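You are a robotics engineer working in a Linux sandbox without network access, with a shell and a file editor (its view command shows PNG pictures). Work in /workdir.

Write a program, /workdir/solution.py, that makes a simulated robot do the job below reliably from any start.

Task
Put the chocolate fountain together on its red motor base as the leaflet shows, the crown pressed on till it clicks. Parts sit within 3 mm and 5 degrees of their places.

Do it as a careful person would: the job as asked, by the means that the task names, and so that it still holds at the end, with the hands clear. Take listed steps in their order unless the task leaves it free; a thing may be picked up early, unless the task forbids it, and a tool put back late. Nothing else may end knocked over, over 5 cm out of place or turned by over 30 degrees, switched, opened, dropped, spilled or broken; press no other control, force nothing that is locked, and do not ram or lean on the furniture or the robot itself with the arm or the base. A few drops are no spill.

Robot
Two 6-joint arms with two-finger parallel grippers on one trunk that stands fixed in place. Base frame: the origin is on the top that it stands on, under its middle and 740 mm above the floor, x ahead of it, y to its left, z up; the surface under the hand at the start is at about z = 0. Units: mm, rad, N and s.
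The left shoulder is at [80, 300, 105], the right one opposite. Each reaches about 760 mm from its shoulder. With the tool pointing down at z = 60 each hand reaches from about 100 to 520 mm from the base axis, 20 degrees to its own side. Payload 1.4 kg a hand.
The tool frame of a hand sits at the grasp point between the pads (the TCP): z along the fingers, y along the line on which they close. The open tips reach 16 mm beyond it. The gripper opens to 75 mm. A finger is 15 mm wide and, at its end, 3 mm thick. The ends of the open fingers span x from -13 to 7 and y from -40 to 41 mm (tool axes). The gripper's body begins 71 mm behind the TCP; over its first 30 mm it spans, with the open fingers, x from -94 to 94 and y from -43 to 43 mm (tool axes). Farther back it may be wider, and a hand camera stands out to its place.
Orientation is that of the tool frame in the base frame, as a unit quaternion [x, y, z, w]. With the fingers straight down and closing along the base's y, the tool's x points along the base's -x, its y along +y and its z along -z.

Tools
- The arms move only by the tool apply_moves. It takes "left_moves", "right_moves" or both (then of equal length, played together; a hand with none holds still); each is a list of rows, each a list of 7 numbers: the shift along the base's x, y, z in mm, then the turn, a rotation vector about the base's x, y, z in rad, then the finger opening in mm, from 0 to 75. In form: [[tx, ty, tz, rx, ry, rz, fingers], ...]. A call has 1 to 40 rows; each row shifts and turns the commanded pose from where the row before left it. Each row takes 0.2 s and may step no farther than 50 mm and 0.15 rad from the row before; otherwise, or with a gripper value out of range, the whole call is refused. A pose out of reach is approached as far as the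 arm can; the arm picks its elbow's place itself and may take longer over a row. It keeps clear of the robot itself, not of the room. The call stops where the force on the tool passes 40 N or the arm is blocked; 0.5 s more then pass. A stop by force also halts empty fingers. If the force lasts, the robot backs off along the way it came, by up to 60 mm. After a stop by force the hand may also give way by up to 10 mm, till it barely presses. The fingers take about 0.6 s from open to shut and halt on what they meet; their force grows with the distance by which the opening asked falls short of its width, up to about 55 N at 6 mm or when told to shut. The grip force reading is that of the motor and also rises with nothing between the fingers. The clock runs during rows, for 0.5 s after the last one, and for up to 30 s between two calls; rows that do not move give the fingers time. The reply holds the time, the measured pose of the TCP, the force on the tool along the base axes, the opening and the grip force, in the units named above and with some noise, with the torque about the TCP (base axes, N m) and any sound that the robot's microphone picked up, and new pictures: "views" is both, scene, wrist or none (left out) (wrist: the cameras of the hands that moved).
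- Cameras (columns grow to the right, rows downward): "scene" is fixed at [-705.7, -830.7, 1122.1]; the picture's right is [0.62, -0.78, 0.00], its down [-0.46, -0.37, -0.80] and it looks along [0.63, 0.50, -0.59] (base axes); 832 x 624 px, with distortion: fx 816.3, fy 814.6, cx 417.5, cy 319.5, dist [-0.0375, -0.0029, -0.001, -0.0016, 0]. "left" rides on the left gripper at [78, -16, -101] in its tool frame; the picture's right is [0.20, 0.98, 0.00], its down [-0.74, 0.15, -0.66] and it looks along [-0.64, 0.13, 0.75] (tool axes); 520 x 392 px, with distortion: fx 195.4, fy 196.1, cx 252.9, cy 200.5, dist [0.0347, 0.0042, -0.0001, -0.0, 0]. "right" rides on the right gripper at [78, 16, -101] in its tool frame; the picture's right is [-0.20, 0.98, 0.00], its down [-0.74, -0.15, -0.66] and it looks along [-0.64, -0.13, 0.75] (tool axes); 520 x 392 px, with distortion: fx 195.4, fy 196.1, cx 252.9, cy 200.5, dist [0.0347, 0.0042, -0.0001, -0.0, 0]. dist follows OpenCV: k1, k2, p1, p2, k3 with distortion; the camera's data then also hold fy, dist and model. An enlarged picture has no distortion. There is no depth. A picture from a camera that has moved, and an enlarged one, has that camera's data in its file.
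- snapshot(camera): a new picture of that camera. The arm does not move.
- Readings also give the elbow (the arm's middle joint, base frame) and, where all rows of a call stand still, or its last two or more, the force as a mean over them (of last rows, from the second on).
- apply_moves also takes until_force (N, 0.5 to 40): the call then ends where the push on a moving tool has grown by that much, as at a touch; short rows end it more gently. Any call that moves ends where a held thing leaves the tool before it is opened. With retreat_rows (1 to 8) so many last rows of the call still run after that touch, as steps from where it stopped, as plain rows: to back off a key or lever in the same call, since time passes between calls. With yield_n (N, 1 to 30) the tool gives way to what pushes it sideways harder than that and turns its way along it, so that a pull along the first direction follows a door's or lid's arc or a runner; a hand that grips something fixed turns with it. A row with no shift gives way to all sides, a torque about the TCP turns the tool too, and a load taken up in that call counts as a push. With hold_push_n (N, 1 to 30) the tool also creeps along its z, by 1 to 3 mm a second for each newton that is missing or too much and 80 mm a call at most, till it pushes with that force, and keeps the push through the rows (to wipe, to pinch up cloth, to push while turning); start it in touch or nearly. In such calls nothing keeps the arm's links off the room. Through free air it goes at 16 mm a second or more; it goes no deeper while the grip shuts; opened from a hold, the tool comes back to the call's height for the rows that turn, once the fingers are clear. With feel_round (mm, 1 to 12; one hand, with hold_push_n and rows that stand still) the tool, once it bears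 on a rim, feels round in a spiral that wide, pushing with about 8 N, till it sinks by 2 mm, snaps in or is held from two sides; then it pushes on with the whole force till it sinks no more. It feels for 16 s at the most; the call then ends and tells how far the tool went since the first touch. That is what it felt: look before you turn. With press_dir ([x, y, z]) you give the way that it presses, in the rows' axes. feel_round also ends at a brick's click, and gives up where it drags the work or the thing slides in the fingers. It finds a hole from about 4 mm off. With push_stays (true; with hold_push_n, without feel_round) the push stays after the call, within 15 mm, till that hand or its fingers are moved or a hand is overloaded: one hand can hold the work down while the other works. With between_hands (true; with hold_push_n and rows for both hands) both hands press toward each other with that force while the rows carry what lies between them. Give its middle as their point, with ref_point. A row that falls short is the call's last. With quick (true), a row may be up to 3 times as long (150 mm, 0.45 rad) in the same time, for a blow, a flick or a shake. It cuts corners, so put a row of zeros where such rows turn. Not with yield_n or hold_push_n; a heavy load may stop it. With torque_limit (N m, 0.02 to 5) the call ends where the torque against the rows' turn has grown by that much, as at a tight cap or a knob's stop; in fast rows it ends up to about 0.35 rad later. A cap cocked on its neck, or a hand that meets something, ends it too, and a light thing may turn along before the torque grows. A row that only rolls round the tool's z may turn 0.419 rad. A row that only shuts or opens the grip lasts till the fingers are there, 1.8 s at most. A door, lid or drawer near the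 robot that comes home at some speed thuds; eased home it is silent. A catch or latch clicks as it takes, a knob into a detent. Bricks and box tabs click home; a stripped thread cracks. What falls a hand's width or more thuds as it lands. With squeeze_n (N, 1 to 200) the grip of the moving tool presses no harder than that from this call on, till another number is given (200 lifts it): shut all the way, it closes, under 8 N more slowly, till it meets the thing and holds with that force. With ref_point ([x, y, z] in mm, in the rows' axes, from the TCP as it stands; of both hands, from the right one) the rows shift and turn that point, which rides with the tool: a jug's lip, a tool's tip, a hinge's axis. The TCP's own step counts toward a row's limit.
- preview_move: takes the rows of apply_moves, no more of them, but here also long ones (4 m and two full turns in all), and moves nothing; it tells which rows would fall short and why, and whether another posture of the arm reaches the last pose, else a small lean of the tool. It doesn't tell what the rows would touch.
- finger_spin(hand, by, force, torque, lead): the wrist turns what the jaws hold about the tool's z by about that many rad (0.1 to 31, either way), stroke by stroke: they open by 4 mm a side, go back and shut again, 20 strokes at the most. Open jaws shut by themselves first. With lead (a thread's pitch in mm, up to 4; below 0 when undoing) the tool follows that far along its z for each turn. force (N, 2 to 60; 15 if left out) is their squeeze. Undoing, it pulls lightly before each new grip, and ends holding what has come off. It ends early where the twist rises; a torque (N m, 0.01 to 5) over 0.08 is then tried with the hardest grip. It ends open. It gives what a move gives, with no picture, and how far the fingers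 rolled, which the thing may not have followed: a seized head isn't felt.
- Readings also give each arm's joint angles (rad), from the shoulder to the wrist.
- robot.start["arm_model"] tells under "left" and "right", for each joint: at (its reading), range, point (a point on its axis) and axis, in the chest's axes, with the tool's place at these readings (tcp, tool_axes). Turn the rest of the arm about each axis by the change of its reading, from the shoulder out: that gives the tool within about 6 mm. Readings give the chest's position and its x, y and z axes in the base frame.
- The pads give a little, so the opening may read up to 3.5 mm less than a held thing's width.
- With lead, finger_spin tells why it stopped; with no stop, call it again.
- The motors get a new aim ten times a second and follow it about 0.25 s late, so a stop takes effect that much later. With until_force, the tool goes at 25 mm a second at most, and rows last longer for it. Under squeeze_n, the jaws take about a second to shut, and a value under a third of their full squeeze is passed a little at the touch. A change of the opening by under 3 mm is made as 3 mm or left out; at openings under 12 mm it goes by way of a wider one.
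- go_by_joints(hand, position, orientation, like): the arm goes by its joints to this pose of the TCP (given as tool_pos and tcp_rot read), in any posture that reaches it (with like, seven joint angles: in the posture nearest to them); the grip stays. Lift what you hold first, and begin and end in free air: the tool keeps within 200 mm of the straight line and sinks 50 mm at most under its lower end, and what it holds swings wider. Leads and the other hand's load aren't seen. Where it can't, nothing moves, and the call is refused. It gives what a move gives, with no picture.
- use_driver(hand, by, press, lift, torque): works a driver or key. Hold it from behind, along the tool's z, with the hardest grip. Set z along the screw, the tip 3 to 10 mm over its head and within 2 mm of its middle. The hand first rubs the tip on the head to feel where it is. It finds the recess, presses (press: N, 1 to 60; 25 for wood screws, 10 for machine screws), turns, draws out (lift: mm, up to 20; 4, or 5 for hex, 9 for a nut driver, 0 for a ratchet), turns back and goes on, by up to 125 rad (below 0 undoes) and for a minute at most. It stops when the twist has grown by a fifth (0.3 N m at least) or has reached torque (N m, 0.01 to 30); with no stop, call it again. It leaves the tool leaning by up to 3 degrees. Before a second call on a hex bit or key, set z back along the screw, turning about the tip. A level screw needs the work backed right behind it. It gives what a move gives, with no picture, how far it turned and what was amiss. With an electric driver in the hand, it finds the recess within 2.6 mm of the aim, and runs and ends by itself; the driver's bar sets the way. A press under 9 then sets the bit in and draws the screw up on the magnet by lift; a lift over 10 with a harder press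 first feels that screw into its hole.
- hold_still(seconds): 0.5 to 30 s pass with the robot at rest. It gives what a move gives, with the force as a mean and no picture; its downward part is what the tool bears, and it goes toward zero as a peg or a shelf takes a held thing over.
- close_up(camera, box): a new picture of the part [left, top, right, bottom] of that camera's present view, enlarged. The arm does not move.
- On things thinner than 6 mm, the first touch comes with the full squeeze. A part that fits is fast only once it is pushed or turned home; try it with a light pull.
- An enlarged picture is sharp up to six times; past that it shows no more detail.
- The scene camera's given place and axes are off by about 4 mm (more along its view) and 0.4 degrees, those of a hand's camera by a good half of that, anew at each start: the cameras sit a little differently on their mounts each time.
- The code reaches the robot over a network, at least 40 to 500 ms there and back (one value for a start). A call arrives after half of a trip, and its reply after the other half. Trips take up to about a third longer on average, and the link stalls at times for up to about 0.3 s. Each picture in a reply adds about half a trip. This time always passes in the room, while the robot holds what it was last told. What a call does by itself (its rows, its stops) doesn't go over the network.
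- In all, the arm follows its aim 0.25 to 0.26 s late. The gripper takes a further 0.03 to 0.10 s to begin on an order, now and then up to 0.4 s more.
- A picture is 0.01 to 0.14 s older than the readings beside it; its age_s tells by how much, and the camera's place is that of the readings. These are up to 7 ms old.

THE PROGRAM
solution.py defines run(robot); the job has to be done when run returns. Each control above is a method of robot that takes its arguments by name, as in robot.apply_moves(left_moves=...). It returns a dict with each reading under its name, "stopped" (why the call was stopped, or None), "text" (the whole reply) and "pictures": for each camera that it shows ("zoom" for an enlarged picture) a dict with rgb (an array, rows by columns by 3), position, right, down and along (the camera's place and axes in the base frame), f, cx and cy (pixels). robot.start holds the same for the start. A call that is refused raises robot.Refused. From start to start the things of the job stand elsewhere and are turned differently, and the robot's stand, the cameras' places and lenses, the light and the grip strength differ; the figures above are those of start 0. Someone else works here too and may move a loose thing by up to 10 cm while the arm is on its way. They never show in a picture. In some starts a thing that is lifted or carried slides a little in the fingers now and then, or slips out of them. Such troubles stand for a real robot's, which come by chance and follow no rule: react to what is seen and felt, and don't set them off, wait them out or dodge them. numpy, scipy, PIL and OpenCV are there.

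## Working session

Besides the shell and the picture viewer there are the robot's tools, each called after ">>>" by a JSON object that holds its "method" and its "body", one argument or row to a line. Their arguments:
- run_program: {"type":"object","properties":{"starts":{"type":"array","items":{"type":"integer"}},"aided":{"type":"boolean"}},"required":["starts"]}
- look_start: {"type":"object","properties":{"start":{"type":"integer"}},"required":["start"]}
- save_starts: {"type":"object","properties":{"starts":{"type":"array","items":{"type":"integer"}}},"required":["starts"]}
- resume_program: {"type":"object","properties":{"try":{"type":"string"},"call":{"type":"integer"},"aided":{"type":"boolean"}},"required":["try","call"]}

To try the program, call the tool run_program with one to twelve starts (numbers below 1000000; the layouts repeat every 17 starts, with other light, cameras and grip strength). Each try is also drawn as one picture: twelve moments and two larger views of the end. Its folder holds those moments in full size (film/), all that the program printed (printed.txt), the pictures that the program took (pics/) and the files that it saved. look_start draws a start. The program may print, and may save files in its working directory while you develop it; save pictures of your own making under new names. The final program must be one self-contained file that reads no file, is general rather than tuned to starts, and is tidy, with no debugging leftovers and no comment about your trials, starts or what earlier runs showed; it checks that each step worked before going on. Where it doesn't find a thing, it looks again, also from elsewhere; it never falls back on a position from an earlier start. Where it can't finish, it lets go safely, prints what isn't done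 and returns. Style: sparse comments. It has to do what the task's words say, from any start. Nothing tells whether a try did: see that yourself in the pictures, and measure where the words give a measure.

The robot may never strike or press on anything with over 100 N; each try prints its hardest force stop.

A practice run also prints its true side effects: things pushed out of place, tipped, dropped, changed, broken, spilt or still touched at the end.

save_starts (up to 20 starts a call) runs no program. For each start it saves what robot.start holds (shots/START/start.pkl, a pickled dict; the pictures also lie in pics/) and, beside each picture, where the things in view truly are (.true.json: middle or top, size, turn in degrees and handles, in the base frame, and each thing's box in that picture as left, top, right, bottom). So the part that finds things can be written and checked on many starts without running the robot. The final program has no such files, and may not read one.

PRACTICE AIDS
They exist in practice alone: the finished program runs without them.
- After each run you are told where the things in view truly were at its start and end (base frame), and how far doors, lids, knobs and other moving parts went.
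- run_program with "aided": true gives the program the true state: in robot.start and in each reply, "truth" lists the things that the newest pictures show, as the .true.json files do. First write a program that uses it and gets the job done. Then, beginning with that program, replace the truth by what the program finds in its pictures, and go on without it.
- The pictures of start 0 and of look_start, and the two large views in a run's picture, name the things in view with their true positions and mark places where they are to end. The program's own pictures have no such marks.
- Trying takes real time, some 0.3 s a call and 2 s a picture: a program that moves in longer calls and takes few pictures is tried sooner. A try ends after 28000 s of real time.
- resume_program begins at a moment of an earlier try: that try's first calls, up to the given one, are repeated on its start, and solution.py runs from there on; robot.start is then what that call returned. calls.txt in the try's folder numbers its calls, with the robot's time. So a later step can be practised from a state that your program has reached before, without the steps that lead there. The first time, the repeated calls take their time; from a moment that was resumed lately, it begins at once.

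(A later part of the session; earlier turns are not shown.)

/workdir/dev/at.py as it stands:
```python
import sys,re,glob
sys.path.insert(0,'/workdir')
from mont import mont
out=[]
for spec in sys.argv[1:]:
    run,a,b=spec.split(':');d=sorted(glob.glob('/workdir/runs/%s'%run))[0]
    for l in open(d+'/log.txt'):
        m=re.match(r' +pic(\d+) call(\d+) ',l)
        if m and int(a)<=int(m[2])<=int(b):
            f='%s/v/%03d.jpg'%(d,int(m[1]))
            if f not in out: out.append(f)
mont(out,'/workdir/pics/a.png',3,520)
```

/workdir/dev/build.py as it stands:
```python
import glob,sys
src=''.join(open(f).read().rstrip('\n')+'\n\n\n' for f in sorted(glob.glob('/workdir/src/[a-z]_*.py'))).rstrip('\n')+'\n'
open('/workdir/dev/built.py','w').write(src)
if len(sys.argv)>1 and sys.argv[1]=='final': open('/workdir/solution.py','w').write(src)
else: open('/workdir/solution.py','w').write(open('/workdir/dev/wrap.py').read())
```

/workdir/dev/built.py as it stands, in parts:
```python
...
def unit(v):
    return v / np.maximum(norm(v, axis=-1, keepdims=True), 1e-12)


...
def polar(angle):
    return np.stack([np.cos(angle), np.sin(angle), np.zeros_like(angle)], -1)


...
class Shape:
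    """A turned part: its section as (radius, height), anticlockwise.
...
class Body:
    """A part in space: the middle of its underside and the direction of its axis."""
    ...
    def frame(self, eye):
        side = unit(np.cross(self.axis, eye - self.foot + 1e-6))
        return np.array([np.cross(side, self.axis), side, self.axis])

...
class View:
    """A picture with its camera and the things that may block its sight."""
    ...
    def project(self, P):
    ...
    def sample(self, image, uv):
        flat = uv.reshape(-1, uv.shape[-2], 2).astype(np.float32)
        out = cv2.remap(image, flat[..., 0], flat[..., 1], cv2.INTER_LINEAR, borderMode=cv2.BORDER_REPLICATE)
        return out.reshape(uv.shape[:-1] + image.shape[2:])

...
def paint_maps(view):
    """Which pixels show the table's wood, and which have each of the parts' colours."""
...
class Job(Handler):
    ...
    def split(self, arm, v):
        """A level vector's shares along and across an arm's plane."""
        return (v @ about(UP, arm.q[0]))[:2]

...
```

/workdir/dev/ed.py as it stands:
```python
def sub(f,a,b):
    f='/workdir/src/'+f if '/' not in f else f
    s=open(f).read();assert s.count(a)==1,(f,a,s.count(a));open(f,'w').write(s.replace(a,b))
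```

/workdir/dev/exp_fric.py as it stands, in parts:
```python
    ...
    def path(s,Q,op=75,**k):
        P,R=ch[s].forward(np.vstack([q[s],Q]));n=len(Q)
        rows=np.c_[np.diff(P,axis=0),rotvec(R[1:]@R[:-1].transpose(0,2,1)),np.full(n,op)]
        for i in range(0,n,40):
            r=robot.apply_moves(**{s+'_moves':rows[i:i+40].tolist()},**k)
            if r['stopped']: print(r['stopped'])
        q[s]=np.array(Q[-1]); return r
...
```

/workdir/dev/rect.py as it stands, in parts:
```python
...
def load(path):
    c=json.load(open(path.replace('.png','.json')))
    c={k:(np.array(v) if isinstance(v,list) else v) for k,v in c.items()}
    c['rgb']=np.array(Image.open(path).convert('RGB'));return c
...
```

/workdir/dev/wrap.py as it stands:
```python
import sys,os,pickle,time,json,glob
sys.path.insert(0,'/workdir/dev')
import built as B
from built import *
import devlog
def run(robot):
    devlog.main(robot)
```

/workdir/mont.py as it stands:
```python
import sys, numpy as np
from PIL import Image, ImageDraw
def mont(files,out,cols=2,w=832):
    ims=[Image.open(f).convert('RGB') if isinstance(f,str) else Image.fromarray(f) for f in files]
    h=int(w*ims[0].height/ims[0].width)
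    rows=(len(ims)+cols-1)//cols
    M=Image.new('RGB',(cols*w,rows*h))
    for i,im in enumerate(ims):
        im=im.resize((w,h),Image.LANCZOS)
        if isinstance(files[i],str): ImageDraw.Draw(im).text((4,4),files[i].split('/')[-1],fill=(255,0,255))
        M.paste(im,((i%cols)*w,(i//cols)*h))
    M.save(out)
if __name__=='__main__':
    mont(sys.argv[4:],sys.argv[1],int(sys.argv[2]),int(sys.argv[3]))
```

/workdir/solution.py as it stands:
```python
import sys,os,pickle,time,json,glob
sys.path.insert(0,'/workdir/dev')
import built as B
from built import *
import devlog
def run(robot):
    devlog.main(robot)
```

View /workdir/pics/a.png

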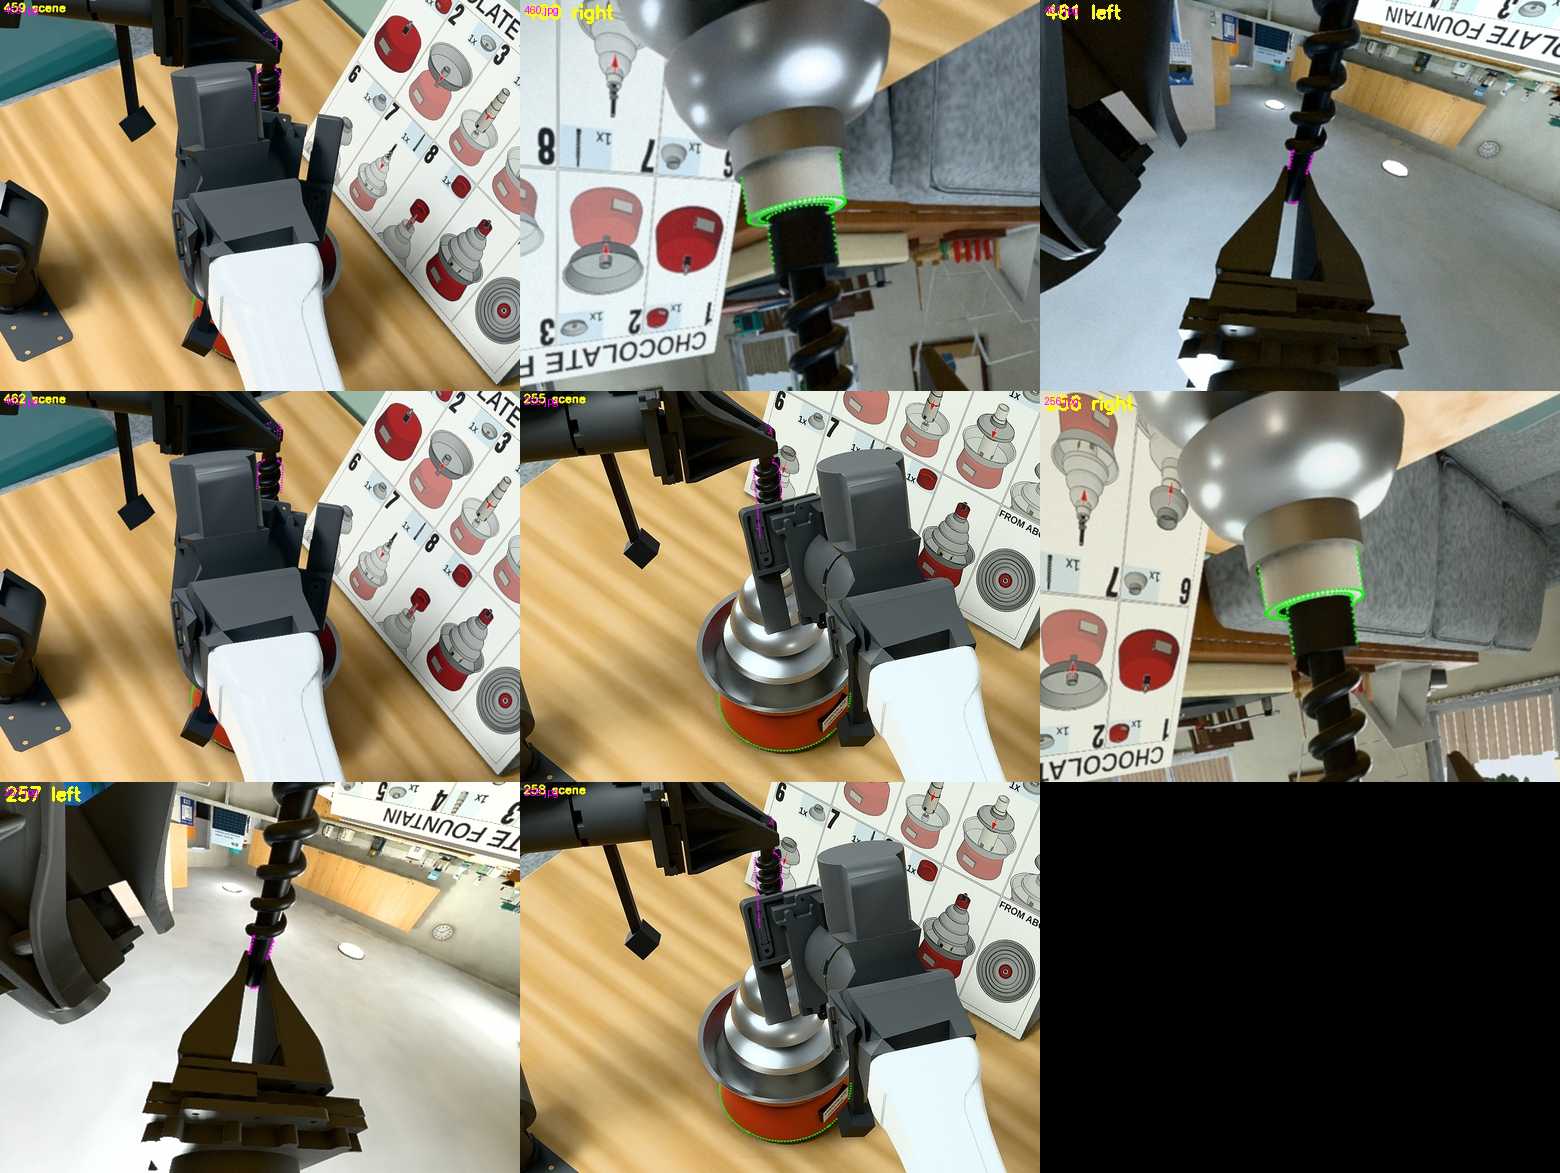

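```bash
cd /workdir && cat dev/exp_peek.py && cat > dev/exp_state.py <<'E'
import numpy as np,cv2
def main(robot,CFG):
    s=robot.start
    for k in s:
        if k not in('pictures','arm_model','truth','text'): print(k,s[k])
    r=robot.close_up(camera='scene',box=CFG.get('box',[200,50,600,350]))
    cv2.imwrite('peek.png',r['pictures']['zoom']['rgb'][...,::-1])
    for c in CFG.get('cams',[]):
        cv2.imwrite('peek_%s.png'%c,robot.snapshot(camera=c)['pictures'][c]['rgb'][...,::-1])
E
echo '{"raw":"exp_state","cams":["left"]}' > dev/cfg.json; python dev/build.py
```

```text
import cv2,numpy as np
def main(robot,CFG):
    s=robot.start;print({k:v for k,v in s.items() if 'opening' in k or 'grip' in k or k in('stopped','heard')})
    ims=[]
    for c in CFG['cams']:
        r=robot.snapshot(camera=c);ims.append(cv2.resize(r['pictures'][c]['rgb'],(520,392)))
    print([ (t['name'],t['centre'],t['tilt']) for t in r.get('truth') or [] if 'fountain' in t['name']])
    cv2.imwrite('peek.png',np.hstack(ims)[...,::-1])
```

>>> {"method": "resume_program", "body": {
  "try": "038_start9",
  "call": 920
}}

```text
start 9: the program ran to its end; ended at 1366 s after 2 calls; force stops 2, the hardest at 80 N; side effects: cf auger is still touched; picture: runs/039_start9/film.png
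truly, at the start (base frame, mm): fountain motor base middle [289.0, 127.0, 51.0], turned 166.0 degrees; fountain basin middle [249.0, 360.0, 19.0], turned 79.0 degrees; fountain tower middle [121.0, 86.0, 77.0], turned 8.0 degrees; large fountain tier middle [140.0, -55.0, 17.0], turned 100.0 degrees; medium fountain tier middle [198.0, -225.0, 17.0], turned 111.0 degrees; small fountain tier middle [348.0, -170.0, 17.0], turned -166.0 degrees; fountain auger middle [413.0, 319.0, 11.0], turned -4.0 degrees; fountain crown middle [372.0, -308.0, 10.0], turned -169.0 degrees; black filter foam middle [375.0, -385.0, 45.0], turned -90.0 degrees; filter grid middle [235.0, -366.0, 50.0], turned -90.0 degrees; blue filter foam middle [375.0, -475.0, 45.0], turned -90.0 degrees; filter grid middle [235.0, -411.0, 50.0], turned -90.0 degrees; drip stand middle [235.0, -415.0, 13.0], turned -90.0 degrees; chocolate fountain leaflet middle [567.0, 121.0, 133.0], turned -92.0 degrees; carbon cartridge middle [375.0, -560.0, 45.0], turned -90.0 degrees; aquarium filter leaflet middle [581.0, -640.0, 133.0], turned -90.0 degrees
truly, at the end (base frame, mm): fountain motor base middle [290.0, 115.0, 51.0], turned 168.0 degrees; fountain basin middle [290.0, 115.0, 85.0], turned 5.0 degrees; fountain tower middle [290.0, 115.0, 146.0], turned -2.0 degrees; large fountain tier middle [290.0, 115.0, 130.0], turned 156.0 degrees; medium fountain tier middle [291.0, 115.0, 162.0], turned 153.0 degrees; small fountain tier middle [290.0, 114.0, 192.0], turned -137.0 degrees; fountain auger middle [155.0, 275.0, 38.0], turned 131.0 degrees; fountain crown middle [372.0, -308.0, 10.0], turned -169.0 degrees; chocolate fountain leaflet middle [567.0, 121.0, 133.0], turned -92.0 degrees
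stopped stopped in row 5 (left hand): the force on the tool passed its limit at 80 N (the readings are from after the stop); the commanded pose is now the measured one
clock 1364.4
left_tool_pos [193.8, 271.8, 46.0]
left_tcp_rot [0.054, 0.887, 0.033, -0.457]
left_wrist_force [0.5, 0.5, -0.1]
left_ft_torque [0.03, 0.02, -0.01]
left_opening 74.8
left_grip_force 0.0
left_joint angles [0.166, 0.616, 0.0, 1.941, 1.538, 1.545, 0.031]
left_elbow [230.1, 270.9, 320.9]
right_tool_pos [273.4, 25.1, 293.5]
right_tcp_rot [-0.515, 0.684, 0.336, 0.391]
right_wrist_force [-0.8, 0.1, 0.2]
right_ft_torque [-0.03, -0.02, 0.01]
right_opening 75.0
right_grip_force 0.0
right_joint angles [0.815, -0.171, 0.0, 1.642, 0.651, 1.1, -0.208]
right_elbow [43.0, -318.2, 365.0]
left joints allow a turn about the tool's z of [0.175, -0.175]
chest position [-0.1, -0.1, 105.1]
chest axes [[1.0, 0.0, 0.0], [0.0, 1.0, 0.0], [0.0, 0.0, 1.0]]
stops so far 3, the hardest at 80 N
stopped in row 5 (left hand) the force on the tool passed its limit at 80 N (the readings are from after the stop); the commanded pose is now the measured one
```

```bash
cd /workdir && ls runs/039_start9 && python -c "
from mont import mont
mont(['runs/039_start9/peek.png','runs/039_start9/peek_left.png'],'pics/a.png',2,700)"; python - <<'E'
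import pickle,numpy as np
s=pickle.load(open('/workdir/shots/9/start.pkl','rb')) if __import__('os').path.exists('/workdir/shots/9/start.pkl') else None
print(s and s['arm_model']['left']['range'])
E
```

```text
calls.txt
film
film.png
log.txt
peek.png
peek_left.png
pics
printed.txt
solution.py
[[-2.58309, 3.01942], [-1.53589, 2.05949], [0.0, 0.0], [0.03491, 3.05433], [-1.53589, 1.53589], [0.03491, 3.10669], [-2.05949, 2.05949]]
```

View /workdir/pics/a.png

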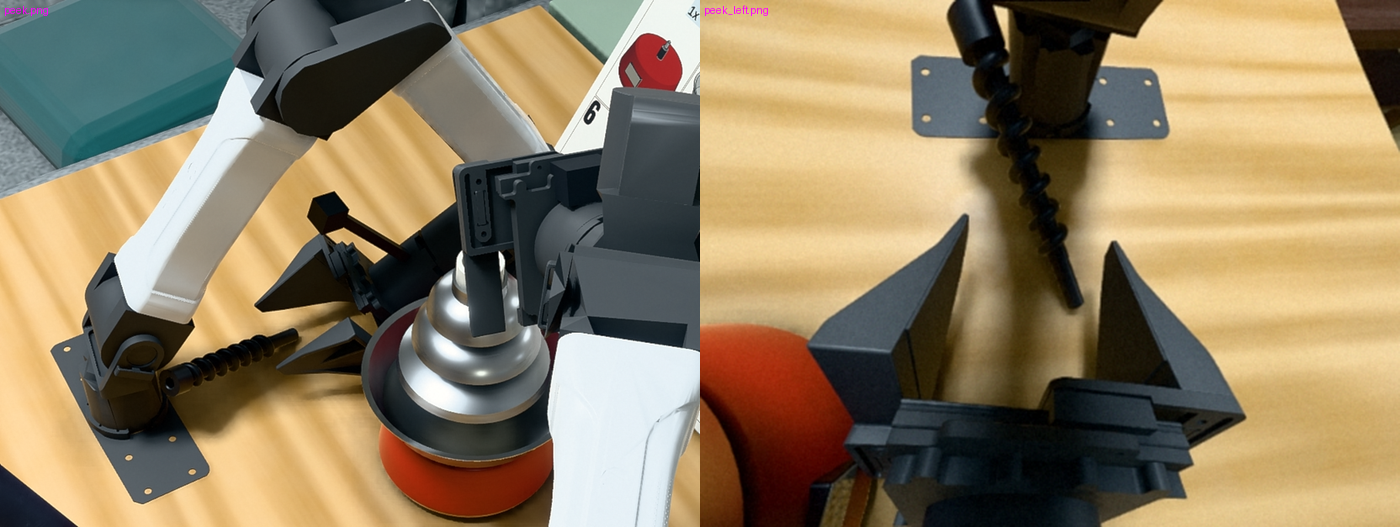

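```bash
cd /workdir && cat > dev/exp_short.py <<'E'
import numpy as np
def main(robot,CFG):
    def go(rows,tag):
        r=robot.apply_moves(left_moves=[list(map(float,x))+[75] for x in rows])
        extra={k:v for k,v in r.items() if not k.startswith(('left_','right_','chest')) and k not in('pictures','text','truth')}
        print(tag,r['left_tool_pos'],r['left_tcp_rot'],np.round(r['left_joint angles'],2),extra)
        return r
    go([[-20,0,-3,0,0,0]]*8,'a')
    for i in range(7):
        r=go([[-10,0,0,0,0,0]]*2,'in%d'%i)
    print(r['text'])
    for i in range(3): r=go([[10,0,0,0,0,0]]*2,'out%d'%i)
    go([[20,0,10,0,0,0]]*8,'b')
    for i in range(4): r=go([[20,0,0,0,0,0]]*5,'far%d'%i)
    print(r['text'])
    for i in range(3): r=go([[-10,0,0,0,0,0]]*3,'back%d'%i)
E
echo '{"raw":"exp_short"}' > dev/cfg.json
```

```text
(no output)
```

>>> {"method": "run_program", "body": {
  "starts": [9],
  "aided": true
}}

```text
start 9: the program ran to its end; ended at 27 s after 19 calls; force stops 0; side effects: none; picture: runs/040_start9/film.png
truly, at the start (base frame, mm): fountain motor base middle [289.0, 127.0, 51.0], turned 166.0 degrees; fountain basin middle [249.0, 360.0, 19.0], turned 79.0 degrees; fountain tower middle [121.0, 86.0, 77.0], turned 8.0 degrees; large fountain tier middle [140.0, -55.0, 17.0], turned 100.0 degrees; medium fountain tier middle [198.0, -225.0, 17.0], turned 111.0 degrees; small fountain tier middle [348.0, -170.0, 17.0], turned -166.0 degrees; fountain auger middle [413.0, 319.0, 11.0], turned -4.0 degrees; fountain crown middle [372.0, -308.0, 10.0], turned -169.0 degrees; black filter foam middle [375.0, -385.0, 45.0], turned -90.0 degrees; filter grid middle [235.0, -366.0, 50.0], turned -90.0 degrees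; blue filter foam middle [375.0, -475.0, 45.0], turned -90.0 degrees; filter grid middle [235.0, -411.0, 50.0], turned -90.0 degrees; drip stand middle [235.0, -415.0, 13.0], turned -90.0 degrees; chocolate fountain leaflet middle [567.0, 121.0, 133.0], turned -92.0 degrees; carbon cartridge middle [375.0, -560.0, 45.0], turned -90.0 degrees; aquarium filter leaflet middle [581.0, -640.0, 133.0], turned -90.0 degrees
truly, at the end (base frame, mm): fountain motor base middle [289.0, 127.0, 51.0], turned 166.0 degrees; fountain basin middle [249.0, 360.0, 19.0], turned 79.0 degrees; fountain tower middle [121.0, 86.0, 77.0], turned 8.0 degrees; large fountain tier middle [140.0, -55.0, 17.0], turned 100.0 degrees; medium fountain tier middle [198.0, -225.0, 17.0], turned 111.0 degrees; small fountain tier middle [348.0, -170.0, 17.0], turned -166.0 degrees; fountain auger middle [413.0, 319.0, 11.0], turned -4.0 degrees; fountain crown middle [372.0, -308.0, 10.0], turned -169.0 degrees; black filter foam middle [375.0, -385.0, 45.0], turned -90.0 degrees; filter grid middle [235.0, -366.0, 50.0], turned -90.0 degrees; blue filter foam middle [375.0, -475.0, 45.0], turned -90.0 degrees; filter grid middle [235.0, -411.0, 50.0], turned -90.0 degrees; drip stand middle [235.0, -415.0, 13.0], turned -90.0 degrees; carbon cartridge middle [375.0, -560.0, 45.0], turned -90.0 degrees; chocolate fountain leaflet middle [567.0, 121.0, 133.0], turned -92.0 degrees; aquarium filter leaflet middle [581.0, -640.0, 133.0], turned -90.0 degrees
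's z of": [2.094, -2.094]}
far1 [390.2, 293.7, 159.1] [-0.004, 1.0, -0.003, 0.006] [0.  0.4 0.  1.2 1.5 1.6 0. ] {'stopped': None, 'clock': 19.8, 'left hand out of reach, approached as far as the arm can': 'row 1 (row 1: joint 4 at its end (1 is at the shoulder); short by 11.0 mm and 0.0 rad)', "left joints allow a turn about the tool's z of": [2.094, -2.094]}
far2 [398.0, 293.3, 157.0] [-0.003, 1.0, -0.003, 0.009] [0.  0.4 0.  1.2 1.5 1.6 0. ] {'stopped': None, 'clock': 20.9, 'left hand out of reach, approached as far as the arm can': 'row 1 (row 1: joint 4 at its end (1 is at the shoulder); short by 11.0 mm and 0.0 rad)', "left joints allow a turn about the tool's z of": [2.094, -2.094]}
far3 [407.3, 293.3, 155.1] [-0.001, 1.0, -0.004, 0.012] [0.  0.5 0.  1.1 1.5 1.6 0. ] {'stopped': None, 'clock': 22.1, 'left hand out of reach, approached as far as the arm can': 'row 1 (row 1: joint 4 at its end (1 is at the shoulder); short by 11.0 mm and 0.0 rad)', "left joints allow a turn about the tool's z of": [2.094, -2.094]}
clock: 22.1
left_tool_pos: [407.3, 293.3, 155.1]
left_tcp_rot: [-0.001, 1.0, -0.004, 0.012]
left_wrist_force: [0.3, 0.3, -0.3]
left_ft_torque: [0.05, 0.0, 0.01]
left_opening: 75.0
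left_grip_force: 0.1
left_joint angles: [0.014, 0.469, 0.0, 1.119, 1.529, 1.562, 0.016]
left_elbow: [199.0, 298.0, 341.1]
left hand out of reach, approached as far as the arm can: row 1 (row 1: joint 4 at its end (1 is at the shoulder); short by 11.0 mm and 0.0 rad)
right_tool_pos: [398.1, -294.7, 119.8]
right_tcp_rot: [0.001, 1.0, 0.004, -0.012]
right_wrist_force: [-0.6, 0.5, -0.1]
right_ft_torque: [0.01, 0.03, -0.04]
right_opening: 75.0
right_grip_force: 0.1
right_joint angles: [0.009, 0.456, 0.0, 1.29, 1.421, 1.562, 0.01]
right_elbow: [195.9, -299.1, 342.2]
left joints allow a turn about the tool's z of: [2.094, -2.094]
chest position: [-0.1, -0.1, 105.1]
chest axes: [[1.0, 0.0, 0.0], [0.0, 1.0, 0.0], [0.0, 0.0, 1.0]]
back0 [377.7, 293.8, 151.5] [0.0, 1.0, -0.003, 0.003] [0.  0.3 0.  1.3 1.5 1.6 0. ] {'stopped': None, 'clock': 23.6, "left joints allow a turn about the tool's z of": [2.094, -2.094]}
back1 [348.6, 294.4, 152.1] [0.0, 1.0, -0.003, 0.003] [0.  0.2 0.  1.5 1.4 1.6 0. ] {'stopped': None, 'clock': 25.1, "left joints allow a turn about the tool's z of": [2.094, -2.094]}
back2 [318.9, 295.1, 152.7] [0.001, 1.0, -0.004, 0.005] [0.  0.1 0.  1.6 1.4 1.6 0. ] {'stopped': None, 'clock': 26.6, "left joints allow a turn about the tool's z of": [2.094, -2.094]}
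```

```bash
cd /workdir && grep -v "^right_\|^left_\|^chest" runs/040_start9/printed.txt | cut -c1-420 | head -24
```

```text
a [237.5, 296.6, 91.9] [0.0, 1.0, -0.004, -0.01] [ 0.  -0.2  0.   2.1  1.2  1.6  0. ] {'stopped': None, 'clock': 2.4, "left joints allow a turn about the tool's z of": [2.269, -2.094]}
in0 [219.6, 295.9, 90.9] [0.0, 1.0, -0.004, -0.004] [ 0.  -0.2  0.   2.2  1.2  1.6  0. ] {'stopped': None, 'clock': 3.7, "left joints allow a turn about the tool's z of": [2.269, -2.269]}
in1 [201.9, 295.7, 90.9] [0.0, 1.0, -0.004, -0.001] [ 0.  -0.3  0.   2.2  1.2  1.6  0. ] {'stopped': None, 'clock': 5.0, "left joints allow a turn about the tool's z of": [2.094, -2.094]}
in2 [181.7, 295.5, 91.2] [-0.001, 1.0, -0.004, 0.0] [ 0.  -0.4  0.   2.3  1.3  1.6  0. ] {'stopped': None, 'clock': 6.3, "left joints allow a turn about the tool's z of": [0.0, -1.571]}
in3 [171.4, 295.3, 91.6] [0.0, 1.0, -0.004, 0.0] [ 0.  -0.5  0.   2.3  1.3  1.6  0. ] {'stopped': None, 'clock': 7.7, 'left hand out of reach, approached as far as the arm can': "row 2 (row 2: the arm would meet the robot's body; short by 10.0 mm and 0.0 rad)", "left joints allow a turn about the tool's z of": [0.0, -0.873]}
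in4 [171.4, 295.3, 91.6] [0.0, 1.0, -0.004, 0.0] [ 0.  -0.5  0.   2.3  1.3  1.6  0. ] {'stopped': None, 'clock': 8.8, 'left hand out of reach, approached as far as the arm can': "row 1 (row 1: the arm would meet the robot's body; short by 10.0 mm and 0.0 rad)", "left joints allow a turn about the tool's z of": [0.0, -0.873]}
in5 [171.4, 295.3, 91.6] [0.0, 1.0, -0.004, 0.0] [ 0.  -0.5  0.   2.3  1.3  1.6  0. ] {'stopped': None, 'clock': 9.9, 'left hand out of reach, approached as far as the arm can': "row 1 (row 1: the arm would meet the robot's body; short by 10.0 mm and 0.0 rad)", "left joints allow a turn about the tool's z of": [0.0, -0.873]}
in6 [171.4, 295.3, 91.6] [0.0, 1.0, -0.004, 0.0] [ 0.  -0.5  0.   2.3  1.3  1.6  0. ] {'stopped': None, 'clock': 11.0, 'left hand out of reach, approached as far as the arm can': "row 1 (row 1: the arm would meet the robot's body; short by 10.0 mm and 0.0 rad)", "left joints allow a turn about the tool's z of": [0.0, -0.873]}
clock: 11.0
left hand out of reach, approached as far as the arm can: row 1 (row 1: the arm would meet the robot's body; short by 10.0 mm and 0.0 rad)
left joints allow a turn about the tool's z of: [0.0, -0.873]
out0 [183.2, 294.7, 89.0] [-0.002, 1.0, -0.003, -0.011] [ 0.  -0.4  0.   2.3  1.3  1.6  0. ] {'stopped': None, 'clock': 12.4, "left joints allow a turn about the tool's z of": [1.92, -1.92]}
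out1 [203.0, 294.0, 89.2] [-0.002, 1.0, -0.003, -0.01] [ 0.  -0.3  0.   2.2  1.2  1.6  0. ] {'stopped': None, 'clock': 13.7, "left joints allow a turn about the tool's z of": [2.269, -2.094]}
out2 [222.7, 294.1, 88.9] [-0.002, 1.0, -0.003, -0.01] [ 0.  -0.2  0.   2.2  1.2  1.6  0. ] {'stopped': None, 'clock': 15.0, "left joints allow a turn about the tool's z of": [2.269, -2.269]}
b [371.2, 292.7, 162.0] [-0.003, 1.0, -0.004, 0.001] [0.  0.3 0.  1.3 1.5 1.6 0. ] {'stopped': None, 'clock': 17.5, 'left hand out of reach, approached as far as the arm can': 'row 8 (row 8: joint 4 at its end (1 is at the shoulder); short by 17.0 mm and 0.0 rad)', "left joints allow a turn about the tool's z of": [2.094, -2.094]}
far0 [379.6, 292.9, 160.4] [-0.003, 1.0, -0.003, 0.003] [0.  0.4 0.  1.2 1.5 1.6 0. ] {'stopped': None, 'clock': 18.7, 'left hand out of reach, approached as far as the arm can': 'row 1 (row 1: joint 4 at its end (1 is at the shoulder); short by 11.0 mm and 0.0 rad)', "left joints allow a turn about the tool's z of": [2.094, -2.094]}
far1 [390.2, 293.7, 159.1] [-0.004, 1.0, -0.003, 0.006] [0.  0.4 0.  1.2 1.5 1.6 0. ] {'stopped': None, 'clock': 19.8, 'left hand out of reach, approached as far as the arm can': 'row 1 (row 1: joint 4 at its end (1 is at the shoulder); short by 11.0 mm and 0.0 rad)', "left joints allow a turn about the tool's z of": [2.094, -2.094]}
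far2 [398.0, 293.3, 157.0] [-0.003, 1.0, -0.003, 0.009] [0.  0.4 0.  1.2 1.5 1.6 0. ] {'stopped': None, 'clock': 20.9, 'left hand out of reach, approached as far as the arm can': 'row 1 (row 1: joint 4 at its end (1 is at the shoulder); short by 11.0 mm and 0.0 rad)', "left joints allow a turn about the tool's z of": [2.094, -2.094]}
far3 [407.3, 293.3, 155.1] [-0.001, 1.0, -0.004, 0.012] [0.  0.5 0.  1.1 1.5 1.6 0. ] {'stopped': None, 'clock': 22.1, 'left hand out of reach, approached as far as the arm can': 'row 1 (row 1: joint 4 at its end (1 is at the shoulder); short by 11.0 mm and 0.0 rad)', "left joints allow a turn about the tool's z of": [2.094, -2.094]}
clock: 22.1
left hand out of reach, approached as far as the arm can: row 1 (row 1: joint 4 at its end (1 is at the shoulder); short by 11.0 mm and 0.0 rad)
left joints allow a turn about the tool's z of: [2.094, -2.094]
back0 [377.7, 293.8, 151.5] [0.0, 1.0, -0.003, 0.003] [0.  0.3 0.  1.3 1.5 1.6 0. ] {'stopped': None, 'clock': 23.6, "left joints allow a turn about the tool's z of": [2.094, -2.094]}
back1 [348.6, 294.4, 152.1] [0.0, 1.0, -0.003, 0.003] [0.  0.2 0.  1.5 1.4 1.6 0. ] {'stopped': None, 'clock': 25.1, "left joints allow a turn about the tool's z of": [2.094, -2.094]}
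```

```bash
cd /workdir && python dev/at.py 038_start11:490:490 038_start11:528:530 038_start11:560:562 && grep -n "call490 \|call52[7-9] \|call530 \|call56[0-2] " runs/038_start11/log.txt | cut -c1-170; ls runs/038_start11/pics | sed -n '300,306p'; cat dev/util.py dev/load.py
```

```text
686:      pic280 call490 left crown True 0.55 n654 s4 [ 0.7 -1.3  2.8] | 0.55 n654 s4 [ 0.7 -1.3  2.8] | 0.55 n654 s4 [ 0.7 -1.3  2.8]
736:      pic291 call528 left crown True 0.59 n398 s1 [-2.3 -3.  -0.3] | 0.59 n398 s1 [-2.3 -3.  -0.3] | 0.59 n398 s1 [-2.3 -3.  -0.3]
737:      pic292 call530 left crown True 0.54 n719 s3 [-0.   1.3  0.4] | 0.54 n719 s2 [-0.   1.3  0.4] | 0.54 n719 s1 [-0.   1.3  0.4]
751:      pic304 call560 left crown True 0.63 n665 s2 [-0.7  0.2  1.8]
752:      pic305 call562 left crown True 0.59 n615 s6 [-0.6  0.9 -0.5] | 0.59 n615 s5 [-0.5  1.  -0.6] | 0.59 n615 s5 [-0.5  1.  -0.6]
278_zoom.png
280_zoom.json
280_zoom.png
282_zoom.json
282_zoom.png
285_zoom.json
285_zoom.png
import sys,pickle,json,time
sys.path.insert(0,'/workdir');sys.path.insert(0,'/workdir/dev')
from load import lib
from mont import mont
G=lib()
globals().update({k:v for k,v in G.items() if k[:2]!='__'})
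from PIL import Image
np.set_printoptions(precision=2,suppress=True,linewidth=170)
NAMES={'fountain motor base':'base','fountain basin':'basin','fountain tower':'tower','large fountain tier':'large','medium fountain tier':'medium','small fountain tier':'small','fountain auger':'auger','fountain crown':'crown'}
def truth_bodies(T):
    out={}
    for t in T:
        if t['name'] in NAMES:
            n=NAMES[t['name']];c=np.array(t['centre'])
            if n=='auger' and t['tilt']>80:
                y=rad(t['yaw']);a=np.array([np.sin(y),-np.cos(y),0]);out[n]=Body(n,c-80*a,a)
            else: out[n]=Body(n,[c[0],c[1],t['foot_top_z'][0]])
    return out
def pose(r,s): return np.array(r[s+'_tool_pos']),Rotation.from_quat(r[s+'_tcp_rot']).as_matrix()
def draw(view,bodies,others=(),z=2,im=None,col=(0,255,0),pitch=3.):
    if im is None: im=cv2.resize(view.rgb,None,fx=z,fy=z,interpolation=cv2.INTER_CUBIC)
    L=Outline(view,bodies,others,np.zeros(3),pitch)
    for u in L.uv: cv2.circle(im,tuple(np.rint(((u+.5)*z-.5)*16).astype(int)),14,col,-1,cv2.LINE_AA,4)
    return im
import glob,os
def lib(pattern='[a-y]_*.py'):
    g={'__name__':'lib'}
    for f in sorted(glob.glob('/workdir/src/'+pattern)):
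        exec(compile(open(f).read(),f,'exec'),g)
    return g
```

View /workdir/pics/a.png

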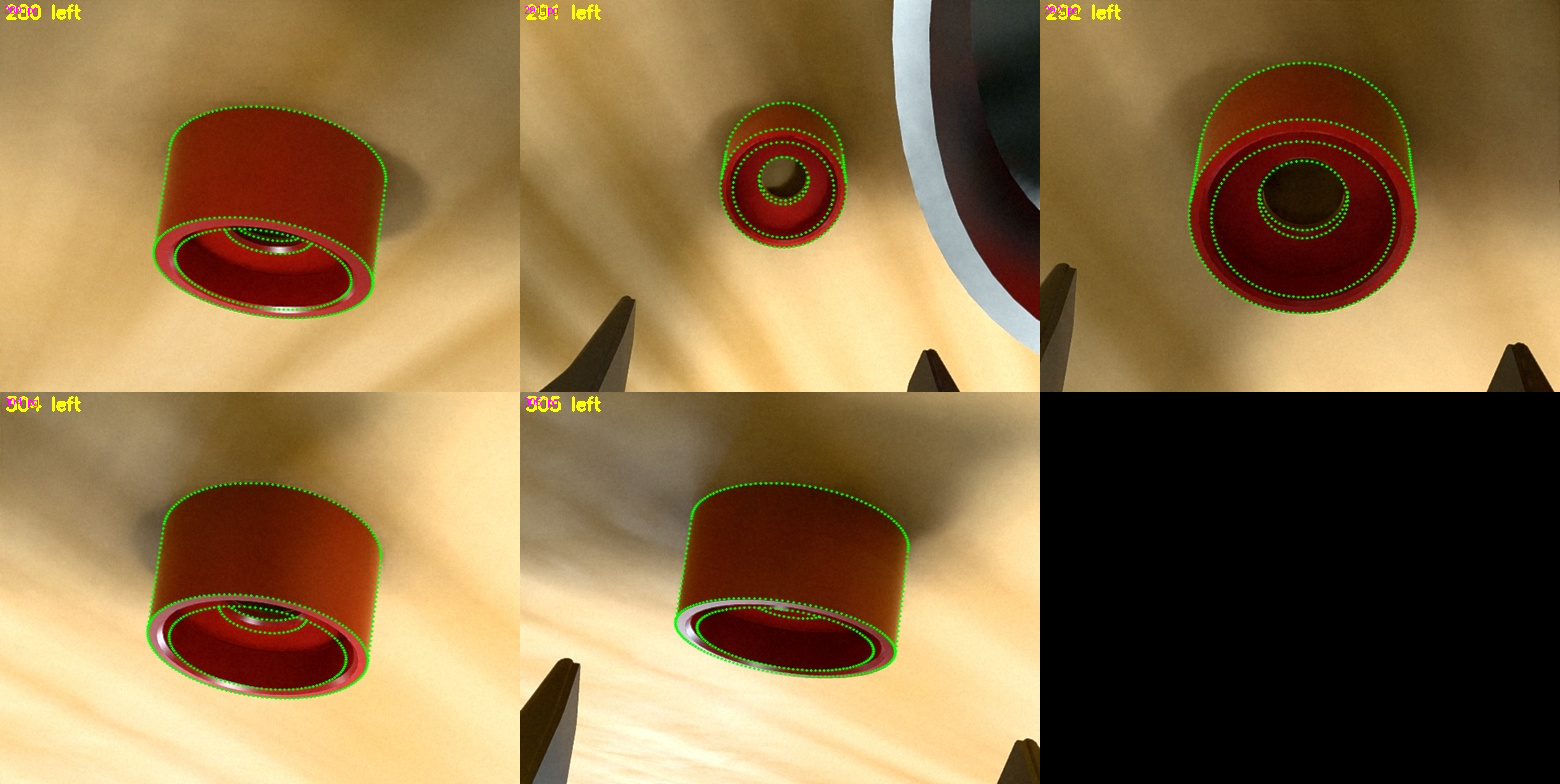

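```bash
cd /workdir && cat > dev/c1.py <<'E'
from util import *
import glob,re
def load(d,call):
    f=d+'/pics/%03d_zoom'%call
    j=json.load(open(f+'.json'));j['rgb']=np.array(Image.open(f+'.png').convert('RGB'));return View(j)
def cases():
    for d in sorted(glob.glob('/workdir/runs/03[68]_start*')):
        on=0
        for l in open(d+'/log.txt'):
            if l.startswith('take') and 'crown' in l: on=3;c0=int(l.split()[5])
            m=re.match(r' +pic\d+ call(\d+) (left|right) crown True',l)
            if m and on:
                on-=1;yield d,int(m[1]),2-on
if __name__=='__main__':
  variants={'a':Shape((17.5,0,1),(20,0,1),(20,19.8,1),(16.1,19.8,1),(16.1,12.2),(8.1,12.2,1),(8.1,9.6,1),(17.5,9.6)),
   'b':Shape((18,0,1),(20,0,1),(20,19.8,1),(16.1,19.8,1),(16.1,12.2),(8.1,12.2,1),(8.1,9.6,1),(17.5,9.6)),
   'c':Shape((18,0,1),(20,0,1),(20,19.8,1),(16.1,19.8,1),(16.1,12.2,1),(8.1,12.2,1),(8.1,9.6,1),(17.5,9.6,1))}
  for d,call,k in cases():
    try: v=load(d,call)
    except Exception as e: print(d,call,e);continue
    m=paint_maps(v)['red'];n,lab,st,cen=cv2.connectedComponentsWithStats(np.uint8(m));i=1+st[1:,4].argmax()
    ray=unit(np.r_[(cen[i]-v.centre)/v.f,1]@v.axes);dist=40*v.f[0]/st[i,2];mid=v.eye+ray*dist
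    out=[]
    for name,s in variants.items():
        SHAPES['crown']=s
        b=max((fit(v,[Body('crown',mid-10*UP)],[6,6,6,.07,.07,.01]) for _ in range(2)),key=lambda m:m.score).bodies[0]
        sc=[fit(v,[x],[2,2,2,.04,.04,.04]).score for x in (b,Body('crown',b.at(19.8),-b.axis))]
        out.append('%s %.2f %.2f %+.2f'%(name,*sc,sc[0]-sc[1]))
    print(d.split('/')[-1],call,k,'dip %.0f'%np.degrees(np.arcsin(-ray[2])),' | '.join(out))
E
cd dev && python c1.py
```

```text
/workdir/runs/036_start0 624 [Errno 2] No such file or directory: '/workdir/runs/036_start0/pics/624_zoom.json'
/workdir/runs/036_start0 626 [Errno 2] No such file or directory: '/workdir/runs/036_start0/pics/626_zoom.json'
/workdir/runs/036_start0 630 [Errno 2] No such file or directory: '/workdir/runs/036_start0/pics/630_zoom.json'
/workdir/runs/036_start0 650 [Errno 2] No such file or directory: '/workdir/runs/036_start0/pics/650_zoom.json'
036_start0 652 1 dip 11 a 0.41 0.43 -0.02 | b 0.41 0.42 -0.01 | c 0.41 0.51 -0.10
036_start0 654 2 dip 37 a 0.31 0.31 +0.01 | b 0.34 0.34 -0.00 | c 0.32 0.32 -0.00
036_start1 481 0 dip 32 a 0.36 0.35 +0.01 | b 0.35 0.34 +0.02 | c 0.34 0.33 +0.01
/workdir/runs/036_start1 483 [Errno 2] No such file or directory: '/workdir/runs/036_start1/pics/483_zoom.json'
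/workdir/runs/036_start1 487 [Errno 2] No such file or directory: '/workdir/runs/036_start1/pics/487_zoom.json'
/workdir/runs/036_start10 520 [Errno 2] No such file or directory: '/workdir/runs/036_start10/pics/520_zoom.json'
/workdir/runs/036_start10 522 [Errno 2] No such file or directory: '/workdir/runs/036_start10/pics/522_zoom.json'
036_start10 524 2 dip 50 a 0.15 0.16 -0.01 | b 0.16 0.16 -0.00 | c 0.12 0.13 -0.01
036_start2 473 0 dip 7 a 0.50 0.52 -0.02 | b 0.53 0.52 +0.00 | c 0.46 0.47 -0.01
036_start2 475 1 dip 45 a 0.34 0.31 +0.03 | b 0.31 0.28 +0.04 | c 0.32 0.28 +0.04
/workdir/runs/036_start2 477 [Errno 2] No such file or directory: '/workdir/runs/036_start2/pics/477_zoom.json'
036_start3 456 0 dip 12 a 0.36 0.34 +0.01 | b 0.36 0.36 -0.00 | c 0.34 0.34 +0.00
/workdir/runs/036_start3 458 [Errno 2] No such file or directory: '/workdir/runs/036_start3/pics/458_zoom.json'Traceback (most recent call last):
  File "/workdir/dev/c1.py", line 21, in <module>
    m=paint_maps(v)['red'];n,lab,st,cen=cv2.connectedComponentsWithStats(np.uint8(m));i=1+st[1:,4].argmax()
                                                                                          ~~~~~~~~~~~~~~~^^
ValueError: attempt to get argmax of an empty sequence
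```

```bash
cd /workdir && ls runs/038_start11/pics | grep json | sed 's/_.*//' | tr '\n' ' ' | cut -c1-600; echo; grep -c "close_up\|snapshot" runs/038_start11/calls.txt;  ls runs/038_start11/pics | grep -c json; grep -n "close_up\|snapshot" runs/038_start11/calls.txt | head -24 | cut -d: -f2 | tr '\n' ';'; cat runs/038_start11/pics/282_zoom.json
```

```text
000 000 000 006 009 010 014 016 021 022 025 027 030 033 035 038 040 045 050 051 052 053 054 055 058 059 060 062 063 064 067 068 069 070 071 072 075 076 077 079 080 081 086 087 088 089 090 091 096 099 101 103 105 108 110 114 118 119 120 121 122 123 126 127 128 130 131 132 133 134 135 138 139 140 142 143 144 147 148 149 152 153 154 156 157 158 162 163 165 166 167 168 173 176 178 180 182 186 191 192 193 194 195 196 198 199 200 202 203 204 206 207 208 210 211 212 214 215 216 218 219 220 221 222 223 225 226 227 230 231 232 236 237 238 239 240 241 245 247 249 252 254 256 258 260 265 274 275 277 278 

517
520
5 12.4 s close_up;7 30.4 s snapshot;8 35.8 s close_up;10 45.1 s snapshot;12 49.4 s snapshot;15 58.0 s snapshot;16 59.1 s close_up;18 63.0 s snapshot;20 67.2 s snapshot;22 70.3 s close_up;24 75.1 s close_up;26 78.2 s close_up;28 80.6 s close_up;30 82.5 s close_up;34 88.7 s close_up;37 106.1 s close_up;38 107.0 s close_up;39 107.8 s close_up;40 108.7 s close_up;41 109.5 s close_up;42 110.6 s close_up;44 112.5 s close_up;45 113.3 s close_up;46 114.2 s close_up;{"position": [195.4, 97.9, 136.1], "right": [0.2302, 0.9565, -0.1795], "down": [0.1521, 0.1468, 0.9774], "along": [0.9611, -0.2524, -0.1116], "f": 768.4, "cx": 245.9, "cy": 554.4, "age_s": 0.106}
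```

```bash
cd /workdir/dev && python - <<'E'
from ed import sub
sub('/workdir/dev/c1.py',"""    f=d+'/pics/%03d_zoom'%call
""","""    calls=[int(l.split()[0]) for l in open(d+'/calls.txt') if 'close_up' in l or 'snapshot' in l]
    f=sorted(glob.glob(d+'/pics/*.json'),key=lambda f:int(f.split('/')[-1].split('_')[0]))[3+calls.index(call)][:-5]
""")
E
python c1.py
```

```text
036_start0 624 0 dip 34 a 0.54 0.54 -0.00 | b 0.56 0.46 +0.09 | c 0.54 0.43 +0.11
036_start0 626 1 dip 29 a 0.54 0.56 -0.02 | b 0.54 0.49 +0.05 | c 0.51 0.45 +0.06
036_start0 630 2 dip 23 a 0.57 0.59 -0.03 | b 0.57 0.49 +0.07 | c 0.54 0.46 +0.07
036_start0 650 0 dip 29 a 0.53 0.57 -0.04 | b 0.53 0.49 +0.04 | c 0.51 0.45 +0.06
036_start0 652 1 dip 22 a 0.53 0.60 -0.07 | b 0.53 0.50 +0.03 | c 0.52 0.47 +0.05
036_start0 654 2 dip 19 a 0.56 0.58 -0.02 | b 0.56 0.47 +0.08 | c 0.54 0.46 +0.08
036_start1 481 0 dip 32 a 0.54 0.59 -0.05 | b 0.54 0.49 +0.04 | c 0.51 0.48 +0.03
036_start1 483 1 dip 26 a 0.53 0.56 -0.03 | b 0.53 0.47 +0.06 | c 0.51 0.45 +0.06
036_start1 487 2 dip 18 a 0.52 0.54 -0.02 | b 0.52 0.49 +0.03 | c 0.52 0.49 +0.03
036_start10 520 0 dip 30 a 0.55 0.63 -0.08 | b 0.55 0.51 +0.04 | c 0.52 0.48 +0.04
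036_start10 522 1 dip 24 a 0.55 0.64 -0.08 | b 0.55 0.52 +0.03 | c 0.54 0.50 +0.04
036_start10 524 2 dip 19 a 0.54 0.62 -0.08 | b 0.54 0.53 +0.01 | c 0.55 0.53 +0.02
036_start2 473 0 dip 29 a 0.53 0.58 -0.06 | b 0.53 0.49 +0.04 | c 0.48 0.44 +0.04
036_start2 475 1 dip 23 a 0.53 0.61 -0.08 | b 0.53 0.51 +0.02 | c 0.50 0.48 +0.03
036_start2 477 2 dip 18 a 0.53 0.58 -0.05 | b 0.53 0.50 +0.04 | c 0.53 0.48 +0.04
036_start3 456 0 dip 29 a 0.56 0.66 -0.10 | b 0.56 0.52 +0.04 | c 0.56 0.49 +0.07
036_start3 458 1 dip 24 a 0.57 0.67 -0.10 | b 0.57 0.53 +0.04 | c 0.55 0.50 +0.05
036_start3 460 2 dip 20 a 0.53 0.63 -0.11 | b 0.53 0.51 +0.02 | c 0.55 0.50 +0.05
036_start7 391 0 dip 34 a 0.54 0.59 -0.05 | b 0.58 0.49 +0.09 | c 0.56 0.46 +0.10
036_start7 393 1 dip 31 a 0.54 0.59 -0.05 | b 0.54 0.49 +0.05 | c 0.51 0.45 +0.06
036_start7 395 2 dip 27 a 0.54 0.60 -0.06 | b 0.54 0.48 +0.05 | c 0.50 0.45 +0.05
036_start7 417 0 dip 31 a 0.54 0.61 -0.06 | b 0.55 0.49 +0.06 | c 0.54 0.45 +0.09
036_start7 419 1 dip 25 a 0.55 0.60 -0.05 | b 0.55 0.47 +0.08 | c 0.53 0.44 +0.10
036_start7 421 2 dip 21 a 0.50 0.61 -0.11 | b 0.50 0.49 +0.01 | c 0.51 0.49 +0.02
038_start11 490 0 dip 25 a 0.55 0.65 -0.09 | b 0.55 0.53 +0.02 | c 0.54 0.50 +0.05
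038_start11 492 1 dip 20 a 0.59 0.68 -0.09 | b 0.59 0.56 +0.03 | c 0.58 0.53 +0.05
038_start11 494 2 dip 16 a 0.63 0.67 -0.05 | b 0.63 0.57 +0.05 | c 0.63 0.57 +0.05
038_start11 528 0 dip 63 a 0.59 0.69 -0.10 | b 0.59 0.67 -0.07 | c 0.56 0.63 -0.07
038_start11 530 1 dip 57 a 0.54 0.57 -0.03 | b 0.54 0.58 -0.04 | c 0.50 0.54 -0.03
038_start11 532 2 dip 52 a 0.56 0.57 -0.01 | b 0.56 0.60 -0.04 | c 0.52 0.55 -0.03
038_start11 560 0 dip 24 a 0.63 0.64 -0.01 | b 0.63 0.69 -0.06 | c 0.60 0.66 -0.06
038_start11 562 1 dip 19 a 0.59 0.64 -0.05 | b 0.59 0.74 -0.15 | c 0.59 0.71 -0.12
038_start11 564 2 dip 10 a 0.61 0.64 -0.04 | b 0.61 0.71 -0.10 | c 0.60 0.71 -0.10
038_start12 1094 0 dip 26 a 0.55 0.63 -0.07 | b 0.55 0.52 +0.04 | c 0.55 0.48 +0.08
038_start12 1096 1 dip 19 a 0.62 0.69 -0.07 | b 0.62 0.57 +0.05 | c 0.60 0.54 +0.06
038_start12 1098 2 dip 17 a 0.64 0.68 -0.05 | b 0.64 0.57 +0.07 | c 0.63 0.55 +0.08
038_start13 502 0 dip 21 a 0.53 0.61 -0.08 | b 0.53 0.51 +0.02 | c 0.54 0.48 +0.06
038_start13 504 1 dip 12 a 0.57 0.61 -0.04 | b 0.57 0.52 +0.05 | c 0.57 0.52 +0.05
038_start13 506 2 dip 5 a 0.60 0.62 -0.02 | b 0.60 0.56 +0.04 | c 0.60 0.56 +0.04
038_start14 476 0 dip 24 a 0.52 0.58 -0.06 | b 0.52 0.50 +0.02 | c 0.50 0.46 +0.04
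038_start14 478 1 dip 19 a 0.58 0.64 -0.06 | b 0.58 0.53 +0.05 | c 0.56 0.50 +0.06
038_start14 480 2 dip 15 a 0.65 0.64 +0.01 | b 0.65 0.54 +0.11 | c 0.63 0.53 +0.09
038_start15 890 0 dip 24 a 0.54 0.61 -0.07 | b 0.54 0.49 +0.05 | c 0.51 0.46 +0.05
038_start15 917 0 dip 20 a 0.54 0.60 -0.06 | b 0.54 0.50 +0.04 | c 0.52 0.48 +0.05
038_start15 919 1 dip 15 a 0.61 0.60 +0.01 | b 0.61 0.52 +0.10 | c 0.61 0.52 +0.10
038_start15 921 2 dip 11 a 0.56 0.48 +0.08 | b 0.50 0.54 -0.04 | c 0.52 0.47 +0.05
038_start16 451 0 dip 27 a 0.56 0.60 -0.04 | b 0.56 0.51 +0.05 | c 0.54 0.48 +0.05
038_start16 453 1 dip 18 a 0.62 0.62 +0.00 | b 0.62 0.52 +0.11 | c 0.59 0.50 +0.09
038_start16 455 2 dip 20 a 0.50 0.50 +0.00 | b 0.50 0.52 -0.03 | c 0.47 0.43 +0.04
038_start4 439 0 dip 25 a 0.55 0.63 -0.08 | b 0.55 0.51 +0.04 | c 0.52 0.47 +0.06
038_start4 441 1 dip 21 a 0.57 0.71 -0.14 | b 0.57 0.57 -0.00 | c 0.56 0.53 +0.03
038_start4 443 2 dip 16 a 0.58 0.70 -0.12 | b 0.58 0.57 +0.01 | c 0.58 0.57 +0.00
038_start6 500 0 dip 30 a 0.51 0.61 -0.10 | b 0.51 0.49 +0.02 | c 0.52 0.46 +0.06
038_start6 502 1 dip 25 a 0.55 0.64 -0.10 | b 0.55 0.51 +0.03 | c 0.52 0.48 +0.04
038_start6 504 2 dip 23 a 0.57 0.66 -0.09 | b 0.46 0.41 +0.05 | c 0.47 0.41 +0.06
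038_start8 458 0 dip 28 a 0.56 0.62 -0.06 | b 0.56 0.53 +0.02 | c 0.53 0.50 +0.03
038_start8 460 1 dip 21 a 0.53 0.61 -0.08 | b 0.53 0.50 +0.03 | c 0.54 0.48 +0.07
038_start8 462 2 dip 17 a 0.55 0.59 -0.04 | b 0.55 0.51 +0.04 | c 0.55 0.50 +0.05
```

```bash
cd /workdir/dev && cat > c2.py <<'E'
from c1 import *
SHAPES['crown']=Shape((17.5,0),(20,0,1),(20,19.8,1),(17.5,19.8))
ims=[]
for d,call in [('036_start0',624),('036_start7',391),('038_start6',500),('038_start11',528),('038_start11',530),('038_start11',560)]:
    v=load('/workdir/runs/'+d,call)
    m=paint_maps(v)['red'];n,lab,st,cen=cv2.connectedComponentsWithStats(np.uint8(m));i=1+st[1:,4].argmax()
    ray=unit(np.r_[(cen[i]-v.centre)/v.f,1]@v.axes);dist=40*v.f[0]/st[i,2];mid=v.eye+ray*dist
    SHAPES['crown']=Shape((0,0),(20,0,1),(20,19.8,1),(0,19.8))
    b=max((fit(v,[Body('crown',mid-10*UP)],[6,6,6,.07,.07,.01]) for _ in range(3)),key=lambda m:m.score).bodies[0]
    F=b.frame(v.eye)
    r=np.arange(13,22,0.02);phi=np.radians(np.arange(0,360,1.5))
    P=b.at(19.8)+(r[None,:,None]*polar(phi)[:,None])@F
    im=v.sample(v.rgb,v.project(P));im=np.clip(255*(im/255.)**.6,0,255).astype(np.uint8).copy()
    for k in range(14,22): cv2.line(im,(int((k-13)/.02),0),(int((k-13)/.02),8),(0,255,0));cv2.putText(im,str(k),(int((k-13)/.02)-8,22),0,.4,(0,255,0))
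    ims.append(im)
cv2.imwrite('/workdir/pics/a.png',np.vstack([np.hstack(ims[:3]),np.hstack(ims[3:])])[...,::-1])
E
python c2.py
```

```text
(no output)
```

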